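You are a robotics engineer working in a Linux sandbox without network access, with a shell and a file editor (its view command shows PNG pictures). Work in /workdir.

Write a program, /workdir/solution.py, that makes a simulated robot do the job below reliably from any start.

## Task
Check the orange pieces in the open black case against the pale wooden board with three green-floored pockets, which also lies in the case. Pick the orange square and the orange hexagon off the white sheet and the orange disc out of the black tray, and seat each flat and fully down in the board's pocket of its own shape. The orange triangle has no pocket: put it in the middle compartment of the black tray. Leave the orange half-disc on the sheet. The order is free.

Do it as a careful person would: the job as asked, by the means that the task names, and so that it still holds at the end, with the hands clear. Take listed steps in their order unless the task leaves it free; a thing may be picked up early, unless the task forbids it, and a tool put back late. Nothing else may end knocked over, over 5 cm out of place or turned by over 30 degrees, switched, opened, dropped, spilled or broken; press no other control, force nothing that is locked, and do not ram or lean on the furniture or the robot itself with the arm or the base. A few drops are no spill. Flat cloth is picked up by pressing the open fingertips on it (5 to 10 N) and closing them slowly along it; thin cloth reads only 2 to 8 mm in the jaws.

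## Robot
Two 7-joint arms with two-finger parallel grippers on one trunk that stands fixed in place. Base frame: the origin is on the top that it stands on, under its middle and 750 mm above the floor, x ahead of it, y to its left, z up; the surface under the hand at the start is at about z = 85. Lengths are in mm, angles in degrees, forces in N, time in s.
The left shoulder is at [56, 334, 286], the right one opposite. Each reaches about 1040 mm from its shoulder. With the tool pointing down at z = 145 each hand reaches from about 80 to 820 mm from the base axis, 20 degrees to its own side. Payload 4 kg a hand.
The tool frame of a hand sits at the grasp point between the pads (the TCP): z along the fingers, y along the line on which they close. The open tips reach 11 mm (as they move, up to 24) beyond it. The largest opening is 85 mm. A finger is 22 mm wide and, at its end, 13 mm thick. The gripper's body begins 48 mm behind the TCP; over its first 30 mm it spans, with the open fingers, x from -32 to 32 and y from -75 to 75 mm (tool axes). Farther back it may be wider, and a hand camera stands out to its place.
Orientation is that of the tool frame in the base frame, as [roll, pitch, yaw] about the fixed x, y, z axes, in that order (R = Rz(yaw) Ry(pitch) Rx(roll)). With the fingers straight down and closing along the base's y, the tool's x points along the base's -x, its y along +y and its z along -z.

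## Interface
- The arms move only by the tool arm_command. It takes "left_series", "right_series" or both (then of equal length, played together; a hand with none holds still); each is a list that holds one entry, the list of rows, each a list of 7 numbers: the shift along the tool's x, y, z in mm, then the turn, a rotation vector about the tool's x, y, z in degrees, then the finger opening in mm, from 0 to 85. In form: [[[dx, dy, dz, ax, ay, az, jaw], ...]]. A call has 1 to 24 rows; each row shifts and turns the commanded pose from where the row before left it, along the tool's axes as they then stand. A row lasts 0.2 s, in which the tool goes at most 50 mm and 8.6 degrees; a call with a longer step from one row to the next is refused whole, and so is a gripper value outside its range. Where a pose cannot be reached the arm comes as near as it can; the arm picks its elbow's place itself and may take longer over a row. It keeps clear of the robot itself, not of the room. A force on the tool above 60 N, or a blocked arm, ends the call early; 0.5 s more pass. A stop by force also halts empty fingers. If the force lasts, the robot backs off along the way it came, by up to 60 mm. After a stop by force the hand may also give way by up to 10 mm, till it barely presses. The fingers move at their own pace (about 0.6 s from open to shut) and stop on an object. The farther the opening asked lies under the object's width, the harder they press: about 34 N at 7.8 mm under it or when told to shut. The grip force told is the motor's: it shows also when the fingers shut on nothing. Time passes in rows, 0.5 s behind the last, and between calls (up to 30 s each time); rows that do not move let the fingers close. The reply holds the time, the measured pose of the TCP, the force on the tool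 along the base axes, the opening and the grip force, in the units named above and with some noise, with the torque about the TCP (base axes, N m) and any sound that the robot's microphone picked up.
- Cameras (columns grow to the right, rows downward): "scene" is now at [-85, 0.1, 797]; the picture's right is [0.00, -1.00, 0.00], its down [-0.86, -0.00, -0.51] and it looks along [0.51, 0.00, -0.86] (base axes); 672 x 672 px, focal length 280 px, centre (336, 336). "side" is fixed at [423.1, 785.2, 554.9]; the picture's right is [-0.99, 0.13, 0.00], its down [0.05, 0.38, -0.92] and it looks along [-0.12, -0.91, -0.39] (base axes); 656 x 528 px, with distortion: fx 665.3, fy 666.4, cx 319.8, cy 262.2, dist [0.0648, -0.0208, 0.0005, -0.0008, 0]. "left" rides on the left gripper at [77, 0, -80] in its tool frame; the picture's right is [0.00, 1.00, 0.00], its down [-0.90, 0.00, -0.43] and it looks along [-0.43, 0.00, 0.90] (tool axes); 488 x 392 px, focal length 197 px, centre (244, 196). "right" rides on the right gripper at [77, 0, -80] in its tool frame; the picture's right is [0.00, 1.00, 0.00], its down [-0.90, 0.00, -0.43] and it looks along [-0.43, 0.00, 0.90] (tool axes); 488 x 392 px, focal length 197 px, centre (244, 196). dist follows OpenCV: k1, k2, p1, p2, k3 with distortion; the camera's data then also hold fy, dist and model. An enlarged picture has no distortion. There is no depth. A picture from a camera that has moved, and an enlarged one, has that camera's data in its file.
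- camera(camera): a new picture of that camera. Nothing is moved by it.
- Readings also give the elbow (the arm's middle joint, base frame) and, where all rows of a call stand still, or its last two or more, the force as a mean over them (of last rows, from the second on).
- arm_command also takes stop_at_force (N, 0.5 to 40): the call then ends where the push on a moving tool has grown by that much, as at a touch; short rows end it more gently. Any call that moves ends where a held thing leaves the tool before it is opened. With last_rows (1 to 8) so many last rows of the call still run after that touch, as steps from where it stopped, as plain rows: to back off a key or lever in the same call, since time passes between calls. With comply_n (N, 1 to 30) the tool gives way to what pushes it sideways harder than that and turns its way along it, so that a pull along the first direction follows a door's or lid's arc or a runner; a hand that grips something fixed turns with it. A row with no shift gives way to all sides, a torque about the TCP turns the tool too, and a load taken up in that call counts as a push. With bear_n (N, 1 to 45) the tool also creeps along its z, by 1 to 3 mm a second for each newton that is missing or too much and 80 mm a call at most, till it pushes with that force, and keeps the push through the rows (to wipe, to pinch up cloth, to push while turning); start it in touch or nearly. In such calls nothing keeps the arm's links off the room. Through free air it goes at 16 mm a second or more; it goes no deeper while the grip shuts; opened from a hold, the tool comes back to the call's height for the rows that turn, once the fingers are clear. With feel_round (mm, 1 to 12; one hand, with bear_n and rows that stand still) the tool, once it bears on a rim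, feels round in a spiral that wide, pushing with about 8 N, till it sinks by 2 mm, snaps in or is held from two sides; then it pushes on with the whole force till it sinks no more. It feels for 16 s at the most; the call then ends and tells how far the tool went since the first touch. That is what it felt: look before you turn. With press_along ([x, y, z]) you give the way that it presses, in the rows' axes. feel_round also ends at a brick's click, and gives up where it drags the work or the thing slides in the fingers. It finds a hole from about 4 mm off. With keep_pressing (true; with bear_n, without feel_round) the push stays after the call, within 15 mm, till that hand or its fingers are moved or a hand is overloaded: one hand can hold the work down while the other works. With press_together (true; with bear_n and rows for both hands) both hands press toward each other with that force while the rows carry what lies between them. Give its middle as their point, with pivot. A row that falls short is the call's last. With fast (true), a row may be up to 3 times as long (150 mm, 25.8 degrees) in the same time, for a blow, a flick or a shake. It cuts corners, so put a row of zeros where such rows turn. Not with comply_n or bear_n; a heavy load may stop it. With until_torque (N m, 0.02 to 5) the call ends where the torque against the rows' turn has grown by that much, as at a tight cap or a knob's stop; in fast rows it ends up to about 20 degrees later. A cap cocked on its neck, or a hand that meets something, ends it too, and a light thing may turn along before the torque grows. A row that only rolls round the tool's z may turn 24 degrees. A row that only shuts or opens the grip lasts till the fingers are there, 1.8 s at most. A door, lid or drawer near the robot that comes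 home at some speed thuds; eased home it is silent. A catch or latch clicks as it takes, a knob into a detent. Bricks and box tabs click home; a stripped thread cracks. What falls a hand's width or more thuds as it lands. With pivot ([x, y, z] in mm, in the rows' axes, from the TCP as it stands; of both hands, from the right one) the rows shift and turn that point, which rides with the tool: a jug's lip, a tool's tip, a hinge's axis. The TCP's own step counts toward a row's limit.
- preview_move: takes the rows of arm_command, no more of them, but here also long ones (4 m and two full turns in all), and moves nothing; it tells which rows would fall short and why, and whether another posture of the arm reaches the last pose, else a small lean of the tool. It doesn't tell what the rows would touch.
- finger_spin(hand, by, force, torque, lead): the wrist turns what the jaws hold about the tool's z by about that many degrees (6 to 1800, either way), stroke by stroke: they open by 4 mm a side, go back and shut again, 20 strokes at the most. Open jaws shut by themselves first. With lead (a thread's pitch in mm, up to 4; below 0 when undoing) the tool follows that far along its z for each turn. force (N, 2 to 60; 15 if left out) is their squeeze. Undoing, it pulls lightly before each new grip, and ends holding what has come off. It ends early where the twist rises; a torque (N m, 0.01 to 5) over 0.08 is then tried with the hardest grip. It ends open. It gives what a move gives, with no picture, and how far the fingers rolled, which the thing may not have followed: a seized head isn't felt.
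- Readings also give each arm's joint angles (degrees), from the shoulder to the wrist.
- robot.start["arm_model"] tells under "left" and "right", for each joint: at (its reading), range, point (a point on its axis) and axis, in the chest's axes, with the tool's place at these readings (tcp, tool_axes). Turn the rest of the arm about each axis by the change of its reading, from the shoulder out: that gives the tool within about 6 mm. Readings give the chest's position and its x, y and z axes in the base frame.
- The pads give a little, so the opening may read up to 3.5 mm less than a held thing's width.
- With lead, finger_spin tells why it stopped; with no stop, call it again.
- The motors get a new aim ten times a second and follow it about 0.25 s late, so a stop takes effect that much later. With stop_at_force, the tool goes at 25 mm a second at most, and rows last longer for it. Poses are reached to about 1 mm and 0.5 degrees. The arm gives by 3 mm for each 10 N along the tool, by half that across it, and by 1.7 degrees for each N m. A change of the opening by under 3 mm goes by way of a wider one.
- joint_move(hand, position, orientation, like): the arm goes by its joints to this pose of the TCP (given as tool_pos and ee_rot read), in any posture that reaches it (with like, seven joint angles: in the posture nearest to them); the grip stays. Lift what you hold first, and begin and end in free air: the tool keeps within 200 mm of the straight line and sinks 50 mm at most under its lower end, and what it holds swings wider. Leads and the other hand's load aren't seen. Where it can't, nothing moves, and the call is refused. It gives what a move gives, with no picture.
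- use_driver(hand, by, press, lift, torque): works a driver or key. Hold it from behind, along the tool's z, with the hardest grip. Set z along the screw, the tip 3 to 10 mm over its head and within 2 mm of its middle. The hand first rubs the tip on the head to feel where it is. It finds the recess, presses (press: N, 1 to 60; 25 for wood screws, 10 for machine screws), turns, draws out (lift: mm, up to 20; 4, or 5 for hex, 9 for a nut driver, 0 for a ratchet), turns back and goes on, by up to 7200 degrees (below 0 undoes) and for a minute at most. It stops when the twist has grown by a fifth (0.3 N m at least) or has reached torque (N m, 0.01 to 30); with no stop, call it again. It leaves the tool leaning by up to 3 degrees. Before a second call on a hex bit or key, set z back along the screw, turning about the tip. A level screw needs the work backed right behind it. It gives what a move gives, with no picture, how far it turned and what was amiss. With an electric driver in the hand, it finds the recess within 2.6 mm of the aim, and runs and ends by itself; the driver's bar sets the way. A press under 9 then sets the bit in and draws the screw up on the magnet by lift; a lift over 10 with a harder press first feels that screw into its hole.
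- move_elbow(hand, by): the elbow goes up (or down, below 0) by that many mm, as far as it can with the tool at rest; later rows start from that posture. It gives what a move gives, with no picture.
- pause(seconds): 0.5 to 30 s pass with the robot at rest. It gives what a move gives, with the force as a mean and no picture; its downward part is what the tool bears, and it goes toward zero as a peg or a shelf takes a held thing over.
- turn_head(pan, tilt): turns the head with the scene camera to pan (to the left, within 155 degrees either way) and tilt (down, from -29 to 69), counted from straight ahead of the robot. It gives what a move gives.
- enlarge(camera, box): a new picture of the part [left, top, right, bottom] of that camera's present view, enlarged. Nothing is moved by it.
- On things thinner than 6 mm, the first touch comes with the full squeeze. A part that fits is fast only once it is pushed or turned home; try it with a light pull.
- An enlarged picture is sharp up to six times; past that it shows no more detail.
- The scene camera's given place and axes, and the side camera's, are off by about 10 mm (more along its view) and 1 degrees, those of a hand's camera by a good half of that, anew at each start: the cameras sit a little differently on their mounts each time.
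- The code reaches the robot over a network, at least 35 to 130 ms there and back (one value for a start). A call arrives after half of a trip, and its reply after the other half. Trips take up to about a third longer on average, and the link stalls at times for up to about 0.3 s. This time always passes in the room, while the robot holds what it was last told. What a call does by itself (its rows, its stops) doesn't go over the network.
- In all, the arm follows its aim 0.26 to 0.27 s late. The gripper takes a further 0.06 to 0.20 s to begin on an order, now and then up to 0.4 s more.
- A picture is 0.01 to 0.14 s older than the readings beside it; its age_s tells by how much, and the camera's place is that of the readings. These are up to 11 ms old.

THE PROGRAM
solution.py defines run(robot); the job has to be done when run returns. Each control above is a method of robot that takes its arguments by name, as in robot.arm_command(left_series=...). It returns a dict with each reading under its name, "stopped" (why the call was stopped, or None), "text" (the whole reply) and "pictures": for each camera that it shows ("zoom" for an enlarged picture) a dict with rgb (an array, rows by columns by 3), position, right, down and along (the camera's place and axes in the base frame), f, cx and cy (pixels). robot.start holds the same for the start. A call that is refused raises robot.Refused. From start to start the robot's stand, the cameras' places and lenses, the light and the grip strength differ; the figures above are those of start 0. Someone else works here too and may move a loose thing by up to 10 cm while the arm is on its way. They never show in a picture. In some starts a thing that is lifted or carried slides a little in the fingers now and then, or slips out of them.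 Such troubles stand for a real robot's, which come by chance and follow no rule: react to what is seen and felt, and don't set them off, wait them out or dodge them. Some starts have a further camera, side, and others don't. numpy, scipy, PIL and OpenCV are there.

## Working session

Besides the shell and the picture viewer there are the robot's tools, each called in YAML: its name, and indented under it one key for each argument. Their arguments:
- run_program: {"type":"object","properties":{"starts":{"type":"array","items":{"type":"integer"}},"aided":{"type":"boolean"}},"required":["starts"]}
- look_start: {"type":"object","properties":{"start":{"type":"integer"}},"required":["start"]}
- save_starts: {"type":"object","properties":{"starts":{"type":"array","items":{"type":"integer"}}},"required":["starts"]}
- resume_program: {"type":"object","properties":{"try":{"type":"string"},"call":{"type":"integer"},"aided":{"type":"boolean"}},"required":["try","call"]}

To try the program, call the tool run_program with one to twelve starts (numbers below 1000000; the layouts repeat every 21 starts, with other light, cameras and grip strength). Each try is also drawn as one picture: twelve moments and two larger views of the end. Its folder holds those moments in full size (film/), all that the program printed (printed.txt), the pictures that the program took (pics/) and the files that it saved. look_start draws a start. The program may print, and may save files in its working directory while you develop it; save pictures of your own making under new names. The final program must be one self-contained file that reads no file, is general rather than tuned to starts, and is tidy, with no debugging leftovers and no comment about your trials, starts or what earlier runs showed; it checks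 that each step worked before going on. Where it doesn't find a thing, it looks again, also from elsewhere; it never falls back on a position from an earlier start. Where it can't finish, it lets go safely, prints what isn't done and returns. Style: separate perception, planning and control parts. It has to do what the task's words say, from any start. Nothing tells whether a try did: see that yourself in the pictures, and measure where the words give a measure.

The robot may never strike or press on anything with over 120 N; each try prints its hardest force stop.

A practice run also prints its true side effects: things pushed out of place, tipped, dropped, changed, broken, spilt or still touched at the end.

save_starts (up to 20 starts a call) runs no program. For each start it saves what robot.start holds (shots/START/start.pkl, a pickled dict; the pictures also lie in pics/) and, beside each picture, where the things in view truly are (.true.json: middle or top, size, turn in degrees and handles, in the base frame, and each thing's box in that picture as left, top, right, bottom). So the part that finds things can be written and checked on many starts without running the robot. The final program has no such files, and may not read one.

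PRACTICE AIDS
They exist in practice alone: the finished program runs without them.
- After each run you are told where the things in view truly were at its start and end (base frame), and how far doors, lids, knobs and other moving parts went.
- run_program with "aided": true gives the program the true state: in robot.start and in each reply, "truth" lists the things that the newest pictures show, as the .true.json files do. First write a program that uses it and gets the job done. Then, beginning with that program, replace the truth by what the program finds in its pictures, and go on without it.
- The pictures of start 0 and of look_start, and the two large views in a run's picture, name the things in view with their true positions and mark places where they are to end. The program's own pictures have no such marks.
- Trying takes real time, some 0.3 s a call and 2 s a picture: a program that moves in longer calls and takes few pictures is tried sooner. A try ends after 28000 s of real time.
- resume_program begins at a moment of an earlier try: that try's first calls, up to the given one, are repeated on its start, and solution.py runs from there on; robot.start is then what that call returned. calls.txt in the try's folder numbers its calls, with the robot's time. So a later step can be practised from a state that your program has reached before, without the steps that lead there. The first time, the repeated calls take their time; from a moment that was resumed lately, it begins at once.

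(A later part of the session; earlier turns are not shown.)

```bash
cd /workdir; ls; ls runs; cat dev/build.sh; cat dev/hook.py; wc src/*; cat src/a_geometry.py
```

```text
dev
final.py
geo.py
m1.png
m2.png
m3.png
pics
runs
shots
solution.py
src
start0
tab.py
002_start6
003_start0
004_start3
005_start1
006_start0
007_start0
#!/bin/sh
cd /workdir; cat src/[a-e]_*.py > final.py; if [ "$1" = final ]; then cp final.py solution.py; else cat final.py dev/hook.py $1 > solution.py; fi; python3 -c "import solution"


# ---- practice-only recorder
import pickle, sys, traceback, time as _time
_run = run
class _Rec:
    def __init__(s, robot):
        s._r = robot; s.start = robot.start; s.Refused = robot.Refused; s.log = []; s.pics = []; s.last = robot.start
    def __getattr__(s, name):
        f = getattr(s._r, name)
        def call(**kw):
            fr = sys._getframe(1); tags = []
            while fr: tags.append(fr.f_code.co_name); fr = fr.f_back
            tag = '/'.join(t for t in tags[::-1] if not t.startswith('_') and t not in ('run', 'run_path', '<module>', '_call', 'hand_shot', 'hand_picture', 'picture', 'main', '_play'))
            r = f(**kw)
            if 'left_tool_pos' in r: s.last = r
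            s.log.append(dict(call=name, kw=kw, tag=tag, **{a: b for a, b in r.items() if a != 'pictures'}))
            for c, p in (r.get('pictures') or {}).items():
                s.pics.append(dict(p, tag=tag[-40:], cam=c, n=len(s.log), truth=r.get('truth'), state={a: b for a, b in s.last.items() if a != 'pictures'}))
            return r
        return call
def run(robot):
    rec = _Rec(robot); t = _time.process_time()
    try: _run(rec)
    except Exception: traceback.print_exc(file=sys.stdout)
    print('cpu', round(_time.process_time() - t), 'time', rec.last['time'], 'calls', len(rec.log), 'pics', len(rec.pics))
    pickle.dump(dict(log=rec.log, pics=rec.pics, start=dict(robot.start)), open('out.pkl', 'wb'))
  233  1103  9646 src/a_geometry.py
  355  2050 17226 src/b_perception.py
  545  3091 27101 src/c_planning.py
  117   490  4930 src/d_control.py
  334  1513 15572 src/e_job.py
 1584  8247 74475 total
"""Sort the orange pieces of a vision-trainer case with the left arm.

The square, the hexagon and the disc go into the pockets of the wooden board, the triangle goes
into the middle compartment of the tray, and the half-disc stays on the sheet.

The parts of the program: geometry, the equipment's dimensions, perception, planning, control,
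and the job that ties them together. Lengths are in mm, angles in degrees, forces in N.
"""
import itertools
from dataclasses import dataclass, field, replace

import cv2
import numpy as np
from scipy.spatial.transform import Rotation

# ==================================================================================================
# Geometry
# ==================================================================================================

UP = np.array([0.0, 0.0, 1.0])


def rotation(vector):
    """The matrix of a rotation vector."""
    return cv2.Rodrigues(np.radians(np.array(vector, float)))[0]


def rotation_vector(matrix):
    return Rotation.from_matrix(matrix).as_rotvec(degrees=True)


def direction(angle):
    """The level unit vector at this angle from the x axis."""
    return np.array([np.cos(np.radians(angle)), np.sin(np.radians(angle)), 0.0])


def wrap(angle, period=360.0):
    return (angle + period / 2) % period - period / 2


def level_distance(a, b):
    return float(np.hypot(a[0] - b[0], a[1] - b[1]))


class Pose:
    """A frame: its origin and its axes (as columns) in the parent frame."""

    def __init__(self, at, axes=np.eye(3)):
        self.at = np.array(at, float)
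        self.axes = np.array(axes, float)

    @classmethod
    def level(cls, at, yaw=0.0):
        return cls(at, rotation(UP * yaw))

    @property
    def yaw(self):
        return float(np.degrees(np.arctan2(self.axes[1, 0], self.axes[0, 0])))

    @property
    def tilt(self):
        return float(np.degrees(np.arccos(np.clip(abs(self.axes[2, 2]), 0, 1))))

    def place(self, points):
        return np.asarray(points, float) @ self.axes.T + self.at

    def local(self, points):
        return (np.asarray(points, float) - self.at) @ self.axes

    def inverse(self):
        return Pose(-self.at @ self.axes, self.axes.T)

    def nudged(self, change):
        """Shifted by change[:3] and turned about its origin by change[3:6], in the parent's axes."""
        return Pose(self.at + change[:3], rotation(change[3:6]) @ self.axes)

    def __matmul__(self, other):
        return Pose(self.place(other.at), self.axes @ other.axes)


class Outline:
    """A convex polygon, given by its corners in anticlockwise order."""

    def __init__(self, corners):
        self.corners = np.array(corners, float)
        self.sides = np.roll(self.corners, -1, axis=0) - self.corners
        self.lengths = np.linalg.norm(self.sides, axis=1)
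        self.normals = self.sides[:, ::-1] * [1, -1] / self.lengths[:, None]
        self.offsets = (self.normals * self.corners).sum(axis=1)
        self.radius = float(np.linalg.norm(self.corners, axis=1).max())

    @classmethod
    def regular(cls, count, apothem):
        """A regular polygon with one side facing along x."""
        angles = (np.arange(count) + 0.5) * 2 * np.pi / count
        return cls(np.c_[np.cos(angles), np.sin(angles)] * apothem / np.cos(np.pi / count))

    @classmethod
    def box(cls, x0, x1, y0, y1):
        return cls([(x0, y0), (x1, y0), (x1, y1), (x0, y1)])

    @classmethod
    def rectangle(cls, length, width):
        return cls.box(-length / 2, length / 2, -width / 2, width / 2)

    @classmethod
    def half_round(cls, radius):
        angles = np.linspace(-np.pi / 2, np.pi / 2, 25)
        return cls(np.c_[np.cos(angles) - 0.5, np.sin(angles)] * radius)

    def shifted(self, x, y):
        return Outline(self.corners + [x, y])

    def frame(self, margin):
        """The corners (z = 0) of a box round the outline."""
        low, high = self.corners.min(axis=0) - margin, self.corners.max(axis=0) + margin
        return np.array([(x, y, 0) for x in (low[0], high[0]) for y in (low[1], high[1])])

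    def distance(self, points):
        """Signed distance of points from the outline, negative inside."""
        return (points[..., :2] @ self.normals.T - self.offsets).max(axis=-1)

    def ring(self, z=0.0):
        """The corners as points at this height."""
        return np.c_[self.corners, np.full(len(self.corners), z)]

    def rim(self, spacing):
        """Points along the outline (z = 0) with their outward normals, clear of sharp corners."""
        points, normals = [], []
        for corner, side, length, normal in zip(self.corners, self.sides, self.lengths, self.normals):
            count = max(1, round((length - 6) / spacing))
            margin = 3 / length if count > 1 else 0.5
            for share in np.linspace(margin, 1 - margin, count):
                points.append([*(corner + share * side), 0])
                normals.append([*normal, 0])
        return np.array(points), np.array(normals)


@dataclass
class Prism:
    """A solid: an outline drawn out from z = low to z = high in its own frame."""
    pose: Pose
    outline: Outline
    low: float
    high: float

    @classmethod
    def rod(cls, start, end, radius):
        span = np.subtract(end, start)
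        length = np.linalg.norm(span)
        axes = Rotation.align_vectors([span / length], [UP])[0].as_matrix()
        return cls(Pose(start, axes), Outline.regular(12, radius), 0.0, length)

    def carried_by(self, frame):
        return replace(self, pose=frame @ self.pose)

    def distance(self, points):
        local = self.pose.local(points)
        across = self.outline.distance(local)
        along = np.maximum(self.low - local[..., 2], local[..., 2] - self.high)
        outside = np.hypot(np.maximum(across, 0), np.maximum(along, 0))
        return outside + np.minimum(np.maximum(across, along), 0)


# ==================================================================================================
# The equipment: shapes and sizes. Where each thing lies comes from the pictures.
# ==================================================================================================

@dataclass(frozen=True)
class Kind:
    """A kind of piece. It looks the same after a turn by `period` (0: after any turn)."""
    name: str
    outline: Outline = field(compare=False)
    period: float
    pocket: Outline = field(default=None, compare=False)
    pocket_y: float = 0.0


SQUARE = Kind("square", Outline.regular(4, 20.5), 90, Outline.regular(4, 22.45), 70)
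DISC = Kind("disc", Outline.regular(48, 20.5), 0, Outline.regular(48, 22.4), 0)
HEXAGON = Kind("hexagon", Outline.regular(6, 19.0), 60, Outline.regular(6, 20.8), -70)
TRIANGLE = Kind("triangle", Outline.regular(3, 10.7), 120)
HALF_DISC = Kind("half-disc", Outline.half_round(21.5), 360)
KINDS = (SQUARE, HEXAGON, DISC, TRIANGLE, HALF_DISC)
TO_MOVE = (SQUARE, HEXAGON, DISC, TRIANGLE)
THICKNESS = 5.0

# The frame of a piece, the board, the sheet or the tray lies in the middle of its top.
DECK_Z = 85.0
SHEET, SHEET_HEIGHT = Outline.rectangle(235, 230), 3.0
BOARD, BOARD_HEIGHT, POCKET_DEPTH = Outline.rectangle(80, 210), 9.7, 3.7
POCKETS = {kind: kind.pocket.shifted(0, kind.pocket_y) for kind in KINDS if kind.pocket}
TRAY, TRAY_HEIGHT, TRAY_DEPTH = Outline.rectangle(94, 224), 32.0, 29.0
COMPARTMENTS = [Outline.rectangle(88, 71.4).shifted(0, y) for y in (-73.8, 0, 73.8)]
TRAY_WALLS = ([Outline.rectangle(3, 224).shifted(x, 0) for x in (-45.5, 45.5)]
              + [Outline.rectangle(94, 2.6).shifted(0, y) for y in (-110.7, -36.9, 36.9, 110.7)])


def _upright(outline, low, high):
    return Prism(Pose((0, 0, 0)), outline, low, high)


def _column(x, y, radius, low, high):
    return _upright(Outline.regular(16, radius).shifted(x, y), low, high)


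# The fixed parts of the case, in the frame of the sheet.
CASE_INSIDE = Outline.box(-214, 221, -190, 360)
BEHIND_SHEET = Outline.box(115, 221, -190, 145)                       # where the tray has room
_CABLE = [(60, -25, 429), (60, -31, 404), (50, -47, 346), (44, -57, 322), (36, -80, 292),
          (28, -112, 263), (5, -140, 230)]
TALL_PARTS = [
    _column(0, 0, 46, 393, 410),                                      # ring light
    _column(0, 0, 16, 385, 393),                                      # lens
    _upright(Outline.box(-30, 60, -28, 28), 410, 500),                # camera
    _upright(Outline.box(-15, 15, -150, 0), 394, 480),                # its brackets
    _column(0, -150, 25, -3, 480),                                    # post, with foot and clamp
    _column(22, -173, 25, 250, 330),                                  # dimmer
    *(Prism.rod(a, b, 4) for a, b in zip(_CABLE, _CABLE[1:])),        # the camera's cable
    Prism(Pose((230, 0, 19), rotation((0, 14, 0))), Outline.box(8, 80, -195, 365), -20, 450),  # lid
    *(Prism(Pose((230, 0, 19), rotation((0, 14, 0))), Outline.box(0, 80, *span), low, 450)
      for span, low in (((-195, -170), -20), ((340, 365), -20), ((-195, 365), 425))),  # its rim
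]
LOW_PARTS = [
    _upright(Outline.box(-235, -214, -205, 375), -90, 20),            # walls
    _upright(Outline.box(221, 250, -205, 375), -90, 31),
    _upright(Outline.box(-235, 250, -205, -188), -90, 20),
    _upright(Outline.box(-235, 250, 358, 375), -90, 20),
    _upright(Outline.box(90, 192, 143, 295), -3, 36),                 # controller and its plug
    _upright(Outline.box(-50, 60, 250, 400), -3, 45),                 # leads
    _column(-161, -146, 20, -3, 30),                                  # stop button
    _upright(Outline.box(10, 221, -190, -128), -3, 45),               # cables of the post
]
```

```bash
cd /workdir; cat src/b_perception.py
```

```text
# ==================================================================================================
# Perception
# ==================================================================================================

EDGE_NOISE, EDGE_TOLERANCE = 0.5, 0.45


def _hue_and_saturation(rgb):
    hsv = cv2.cvtColor(rgb, cv2.COLOR_RGB2HSV)
    return hsv[..., 0], hsv[..., 1], hsv[..., 2]


def is_orange(rgb):
    hue, saturation, value = _hue_and_saturation(rgb)
    return (hue > 15) & (hue < 50) & (saturation > 0.66) & (value > 45)


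def is_wood(rgb):
    hue, saturation, value = _hue_and_saturation(rgb)
    return (hue > 20) & (hue < 62) & (saturation > 0.17) & (saturation < 0.66) & (value > 55)


def is_white(rgb):
    _, _, value = _hue_and_saturation(rgb)
    return (value > 0.55 * np.percentile(value, 95)) & ~is_wood(rgb)


class Picture:
    """A picture with its camera. `mount` corrects the camera's place, axes and focal length."""

    def __init__(self, shot, mount=np.zeros(7)):
        self.rgb = cv2.GaussianBlur(shot["rgb"].astype(np.float32), (0, 0), 0.6)
        given = Pose(shot["position"], np.array([shot["right"], shot["down"], shot["along"]]).T)
        self.camera = given @ Pose(mount[:3], rotation(mount[3:6]))
        self.focal = shot["f"] * (1 + mount[6] / 100)
        self.centre = np.array([shot["cx"], shot["cy"]]) - 0.5
        self.size = np.array(self.rgb.shape[1::-1])

    def pixels(self, points):
        local = self.camera.local(points)
        return self.centre + self.focal * local[..., :2] / np.maximum(local[..., 2:], 1e-3)

    def pixel_size(self, point):
        return float(np.linalg.norm(point - self.camera.at) / self.focal)

    def shows(self, points):
        pixels = self.pixels(points)
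        return ((pixels >= 0) & (pixels <= self.size - 1)).all(axis=-1)

    def colours(self, points):
        """The colours at a 2-D array of points."""
        pixels = np.clip(self.pixels(points), -9, 9999).astype(np.float32)
        return cv2.remap(self.rgb, pixels, None, cv2.INTER_LINEAR)


class PlanView:
    """A picture redrawn true to scale on the xy plane of a frame, out to `reach` from its origin."""

    def __init__(self, picture, plane, reach, step):
        ticks = np.arange(-round(reach / step), round(reach / step) + 1) * step
        self.plane, self.step = plane, step
        self.points = plane.place(np.dstack([*np.meshgrid(ticks, ticks), np.zeros((len(ticks),) * 2)]))
        self.rgb = picture.colours(self.points)
        self.seen = picture.shows(self.points)

    def _best_fit(self, evidence, stencil, distance, radius, yaws):
        """The pose in the plane at which a stencil, drawn from a shape's signed distance, scores highest."""
        half = int(radius / self.step) + 1
        evidence = np.atleast_3d(evidence) * self.seen[..., None]
        evidence = np.pad(evidence.astype(np.float32), [(half, half), (half, half), (0, 0)])
        ticks = np.arange(-half, half + 1) * self.step
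        grid = np.stack(np.meshgrid(ticks, ticks), -1)
        best = (None, -np.inf)
        for yaw in yaws:
            weights = stencil(distance(grid @ rotation(UP * yaw)[:2, :2])).astype(np.float32)
            _, score, _, (column, row) = cv2.minMaxLoc(cv2.matchTemplate(evidence, weights, cv2.TM_CCORR))
            if score > best[1]:
                best = (Pose(self.points[row, column], self.plane.axes @ rotation(UP * yaw)), score)
        return best

    def match_colour(self, colour, distance, radius, bands, yaws):
        """Where a shape has this colour in a band inside its edge and lacks it in a band outside.

        Gives the pose and a score, which is 1 for a perfect fit.
        """
        def stencil(depth):
            inner, outer = (depth <= 0) & (depth > -bands[0]), (depth > 0) & (depth < bands[1])
            return (inner / inner.sum() - outer / outer.sum()) / 2

        return self._best_fit(2.0 * colour(self.rgb) - 1, stencil, distance, radius + bands[1], yaws)

    def match_shade(self, distance, radius, yaws):
        """Where it gets lighter, however faintly, on leaving a shape. Gives the pose and a score."""
        shade = np.log(cv2.GaussianBlur(self.rgb.mean(axis=2), (0, 0), 0.8) + 8)
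        rise = np.dstack(np.gradient(shade, self.step))
        rise /= np.linalg.norm(rise, axis=2, keepdims=True) + 0.04

        def stencil(depth):
            band = np.exp(-(depth / self.step) ** 2)
            return np.dstack(np.gradient(depth, self.step)) * (band / band.sum())[..., None]

        return self._best_fit(rise, stencil, distance, radius + 3, yaws)


@dataclass
class Face:
    """The flat top of a thing: its edges, its colour, and how deep its sides of that colour are."""
    points: np.ndarray
    normals: np.ndarray
    distance: callable
    colour: callable
    channel: tuple
    depth: float = 0.0


def _board_distance(points):
    pockets = np.min([pocket.distance(points) for pocket in POCKETS.values()], axis=0)
    return np.maximum(BOARD.distance(points), -pockets)


def _compartment_distance(points):
    return np.min([compartment.distance(points) for compartment in COMPARTMENTS], axis=0)


def _board_face():
    points, normals = zip(*(pocket.rim(4) for pocket in POCKETS.values()))
    return Face(np.vstack(points), -np.vstack(normals), _board_distance, is_wood, (1, 0, 0))


BOARD_FACE = _board_face()
SHEET_FACE = Face(*SHEET.rim(8), SHEET.distance, is_white, (0, 0, 1))
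PIECE_FACES = {kind: Face(*kind.outline.rim(2), kind.outline.distance, is_orange, (1, 0, -1), THICKNESS)
               for kind in KINDS}


def find_edges(picture, face, pose, reach):
    """Pixels at which the face ends, sought within `reach` of where `pose` puts its edges."""
    steps = np.linspace(-reach - 1, reach + 0.5, 49)
    tracks = pose.place(face.points[:, None] + face.normals[:, None] * steps[:, None])
    colours = picture.colours(tracks)
    profile = cv2.blur(colours @ np.float32(face.channel), (3, 1))
    fallen = profile < 0.8 * profile[:, :4].mean(axis=1, keepdims=True)
    first = fallen.argmax(axis=1)
    usable = (picture.shows(tracks).all(axis=1) & fallen.any(axis=1) & (first > 2)
              & face.colour(colours[:, :4].mean(axis=1, keepdims=True))[:, 0])
    # The edge is the centre of the fall that begins there; a fall takes a few pixels.
    width = max(2.5 * picture.pixel_size(pose.at), 0.5, 2.1 * (steps[1] - steps[0]))
    near = np.abs(steps[1:] - steps[first][:, None]) < width
    fall = np.maximum(-np.diff(profile, axis=1), 0) ** 2 * near
    usable &= fall.sum(axis=1) > 0
    middles = (tracks[usable, 1:] + tracks[usable, :-1]) / 2
    weights = fall[usable] / fall[usable].sum(axis=1, keepdims=True)
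    return picture.pixels((middles * weights[..., None]).sum(axis=1))


def edge_errors(camera, rays, face, pose, bias=0.0):
    """How far from the face's edge each ray (in the camera's axes) passes. Where a side shows,
    the edge that was found may be the side's upper or its lower one."""
    origin, rays = pose.local(camera.at), rays @ camera.axes.T @ pose.axes
    upper = face.distance(origin - rays * origin[2] / rays[:, 2:]) - bias
    if not face.depth:
        return upper
    lower = face.distance(origin - rays * (origin[2] + face.depth) / rays[:, 2:]) - bias
    return np.where((lower < upper) & (np.abs(lower) < np.abs(upper)), lower, upper)


def _rays(picture, pixels, zoom=1.0):
    return np.c_[(pixels - picture.centre) / (picture.focal * zoom), np.ones(len(pixels))]


def adjust(errors, values, spread, scale, rounds=6):
    """Values that make the errors small, heedless of errors far beyond `scale`, and that stay
    within about `spread` of zero where the errors say little."""
    for _ in range(rounds):
        now = errors(values)
        slopes = np.array([errors(values + step) - now for step in np.diag(spread) / 1000]).T * 1000
        weights = 1 / (1 + (now / scale) ** 2) ** 2 / EDGE_NOISE ** 2
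        normal = slopes.T * weights @ slopes + np.eye(len(values))
        values = values - spread * np.linalg.solve(normal, slopes.T * weights @ now + values / spread)
    return values


def fit_face(pictures, face, pose, height=1.0, tilt=0.05, reaches=(4, 2, 1)):
    """Refine a face's pose on its edges; its height and tilt are known to about the given amounts.

    Gives the pose and, as its support, the share of the edges that agree with it.
    """
    spread = np.array([20, 20, height, tilt, tilt, 20, 0.3])
    pixel = [p.pixel_size(pose.at) for p in pictures]
    change, support = np.zeros(7), 0.0
    for reach in reaches:
        rays = [_rays(p, find_edges(p, face, pose.nudged(change), reach)) for p in pictures]
        if sum(map(len, rays)) < 12:
            return pose, 0.0

        def errors(trial):
            """The last value allows for blur, which moves all edges in or out by part of a pixel."""
            moved = pose.nudged(trial)
            return np.concatenate([edge_errors(p.camera, r, face, moved, trial[6] * size)
                                   for p, r, size in zip(pictures, rays, pixel)])

        change = adjust(errors, change, spread, 0.6 * reach)
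        support = np.sum(np.abs(errors(change)) < EDGE_TOLERANCE) / (len(face.points) * len(pictures))
    return pose.nudged(change), float(support)


def find_sheet(picture, near, reach):
    """The white sheet's rough pose, or None. Its frame is also that of the case."""
    view = PlanView(picture, Pose([*near[:2], DECK_Z + SHEET_HEIGHT]), reach + SHEET.radius, 3.0)
    pose, score = view.match_colour(is_white, SHEET.distance, SHEET.radius, (20, 12), np.arange(-44, 45, 2))
    return pose if score > 0.5 else None


def find_board(picture, near, reach):
    """The board's rough pose, from its colour and its pockets, or None."""
    view = PlanView(picture, Pose([*near[:2], DECK_Z + BOARD_HEIGHT]), reach + BOARD.radius, 3.0)
    pose, score = view.match_colour(is_wood, BOARD.distance, BOARD.radius, (14, 8), np.arange(-90, 90, 4))
    if score < 0.35:
        return None
    yaws = np.add.outer([0, 180], np.arange(-3, 4, 1.5)).ravel()
    view = PlanView(picture, pose, BOARD.radius + 10, 1.5)
    return view.match_colour(is_wood, _board_distance, BOARD.radius, (5, 5), yaws)[0]


def find_tray(picture, near, reach):
    """The tray's pose, from its rim, which is lighter than the walls below it, or None."""
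    view = PlanView(picture, near, reach + TRAY.radius, 1.2)
    pose, _ = view.match_shade(_compartment_distance, TRAY.radius, np.arange(-15, 16))
    view = PlanView(picture, pose, TRAY.radius, 0.7)
    pose, score = view.match_shade(_compartment_distance, TRAY.radius, np.arange(-2, 3) / 3)
    return pose if score > 0.45 and picture.shows(pose.place(TRAY.ring())).all() else None


def orange_patches(picture, near, reach):
    """The orange patches of a piece's size on the level of `near`: their middles and half widths."""
    view = PlanView(picture, Pose(near), reach, 1.5)
    _, _, stats, middles = cv2.connectedComponentsWithStats(is_orange(view.rgb).astype(np.uint8))
    return [(view.points[round(row), round(column)], max(width, height) * view.step / 2)
            for (_, _, width, height, area), (column, row) in zip(stats[1:], middles[1:])
            if 120 < area * view.step ** 2 < 6000]


def _match_piece(picture, kind, plane, reach):
    view = PlanView(picture, plane, reach, 0.8)
    return view.match_colour(is_orange, kind.outline.distance, kind.outline.radius, (6, 3),
                             np.arange(0, kind.period or 1, 6))


def fit_piece(pictures, kind, pose):
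    """A piece's pose from all the pictures that show it well: the pose, its support, their number."""
    face = PIECE_FACES[kind]
    good = [p for p in pictures if p.shows(pose.at) and fit_face([p], face, pose, 2, 3)[1] > 0.55]
    if not good:
        return pose, 0.0, 0
    return *fit_face(good, face, pose, 5, 8 if len(good) > 1 else 3, (4, 3, 2, 1)), len(good)


def find_pieces(pictures, near, reach):
    """The pieces that lie about level, as {kind: pose}, and the patches that none of them explains."""
    found, patches = {}, []
    for picture in pictures[::-1]:
        for middle, size in orange_patches(picture, near, reach):
            patches.append(middle)
            known = [kind for kind, (pose, support, _) in found.items() if support > 0.8]
            if size < 28 and any(level_distance(middle, found[kind][0].at) < 8 for kind in known):
                continue
            for kind in set(KINDS) - set(known):
                pose, score = _match_piece(picture, kind, Pose(middle), size + 12)
                fit = fit_piece(pictures, kind, pose) if score > 0.55 else (pose, 0, 0)
                if fit[1] > found.get(kind, (None, 0.6))[1]:
                    found[kind] = fit
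    pieces = {kind: pose for kind, (pose, support, _) in found.items()
              if not any(level_distance(pose.at, other.at) < 14 and abs(pose.at[2] - other.at[2]) < 3.5
                         and rival > support for other, rival, _ in found.values())}
    return pieces, [middle for middle in patches
                    if all(level_distance(middle, pose.at) > 14 for pose in pieces.values())]


def find_leaning_piece(pictures, kind, near):
    """A piece at any tilt, from two or more pictures of the patch at `near`, or None."""
    crossings, sums = np.zeros((3, 3)), np.zeros(3)
    for picture in pictures:
        patches = orange_patches(picture, near, 60)
        if patches:
            line = min((middle for middle, _ in patches), key=lambda m: level_distance(m, near)) - picture.camera.at
            across = np.eye(3) - np.outer(line, line) / (line @ line)
            crossings, sums = crossings + across, sums + across @ picture.camera.at
    middle = np.linalg.solve(crossings + 1e-4 * np.eye(3), sums + 1e-4 * near)
    planes = [Pose(middle, rotation(direction(axis) * tilt))
              for tilt in (12, 25, 40, 55, 70) for axis in range(0, 360, 30)]
    matches = [[_match_piece(picture, kind, plane, 34) for picture in pictures] for plane in planes]
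    matches.sort(key=lambda pair: -sum(score for _, score in pair))
    fits = [fit_face(pictures, PIECE_FACES[kind], max(pair, key=lambda match: match[1])[0], 8, 15, (5, 4, 3, 2, 1))
            for pair in matches[:8]]
    pose, support = max(fits, key=lambda fit: fit[1])
    return pose if support > 0.5 else None


def calibrate(shots, board):
    """Adjust the hand camera's mount and the board's pose until all pictures agree on the pockets.

    Gives the mount, the board's pose and each picture's share of agreeing edges.
    """
    given = [Picture(shot) for shot in shots]
    fits = [fit_face([picture], BOARD_FACE, find_board(picture, board.at, 40) or board, 20, 3, (5, 3, 1.5))
            for picture in given]
    if sum(support > 0.4 for _, support in fits) < 3:
        return np.zeros(7), board, [0.0] * len(shots)
    edges = [find_edges(picture, BOARD_FACE, pose, 1.5) for picture, (pose, _) in zip(given, fits)]
    marks = BOARD.rim(100)[0]

    def rough_errors(trial):
        mount, pose = Pose(trial[:3], rotation(trial[3:6])), board.nudged(trial[7:])
        return np.concatenate([(p.camera @ mount).local(pose.place(marks)) - p.camera.local(seen.place(marks))
                               for p, (seen, support) in zip(given, fits) if support > 0.4]).ravel()

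    def errors(trial):
        mount, pose = Pose(trial[:3], rotation(trial[3:6])), board.nudged(trial[7:])
        return [edge_errors(p.camera @ mount, _rays(p, pixels, 1 + trial[6] / 100), BOARD_FACE, pose)
                for p, pixels in zip(given, edges)]

    spread, values = np.array([10, 10, 10, 2, 2, 2, 0.3, 50, 50, 4, 0.03, 0.03, 20]), np.zeros(13)
    for scale in (100, 5):
        values = adjust(rough_errors, values, spread, scale, 3)
    for scale in (2, 0.6):
        values = adjust(lambda trial: np.concatenate(errors(trial)), values, spread, scale, 4)
    supports = [np.sum(np.abs(e) < EDGE_TOLERANCE) / len(BOARD_FACE.points) for e in errors(values)]
    return values[:7], board.nudged(values[7:]), supports


class Cameras:
    """Takes enlarged pictures of given places."""

    def __init__(self, robot, tool):
        self.robot = robot
        self.hand = Picture(robot.start["pictures"]["left"])
        self.in_tool = tool.inverse() @ self.hand.camera
        self.mount = np.zeros(7)

    def scene(self):
        return Picture(self.robot.camera(camera="scene")["pictures"]["scene"])

    def hand_shot(self, tool, points):
        """What the hand camera sees of these points, as large as they fit."""
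        self.hand.camera = tool @ self.in_tool @ Pose(self.mount[:3], rotation(self.mount[3:6]))
        pixels, size = np.clip(self.hand.pixels(points), 0, self.hand.size), self.hand.size
        extent = size * np.clip(np.max(np.ptp(pixels, axis=0) / size), 1 / 6, 1)
        corner = np.clip((pixels.min(axis=0) + pixels.max(axis=0) - extent) / 2, 0, size - extent)
        box = [int(round(edge)) for edge in (*corner, *(corner + extent))]
        return self.robot.enlarge(camera="left", box=box)["pictures"]["zoom"]

    def hand_picture(self, tool, points):
        return Picture(self.hand_shot(tool, points), self.mount)
```

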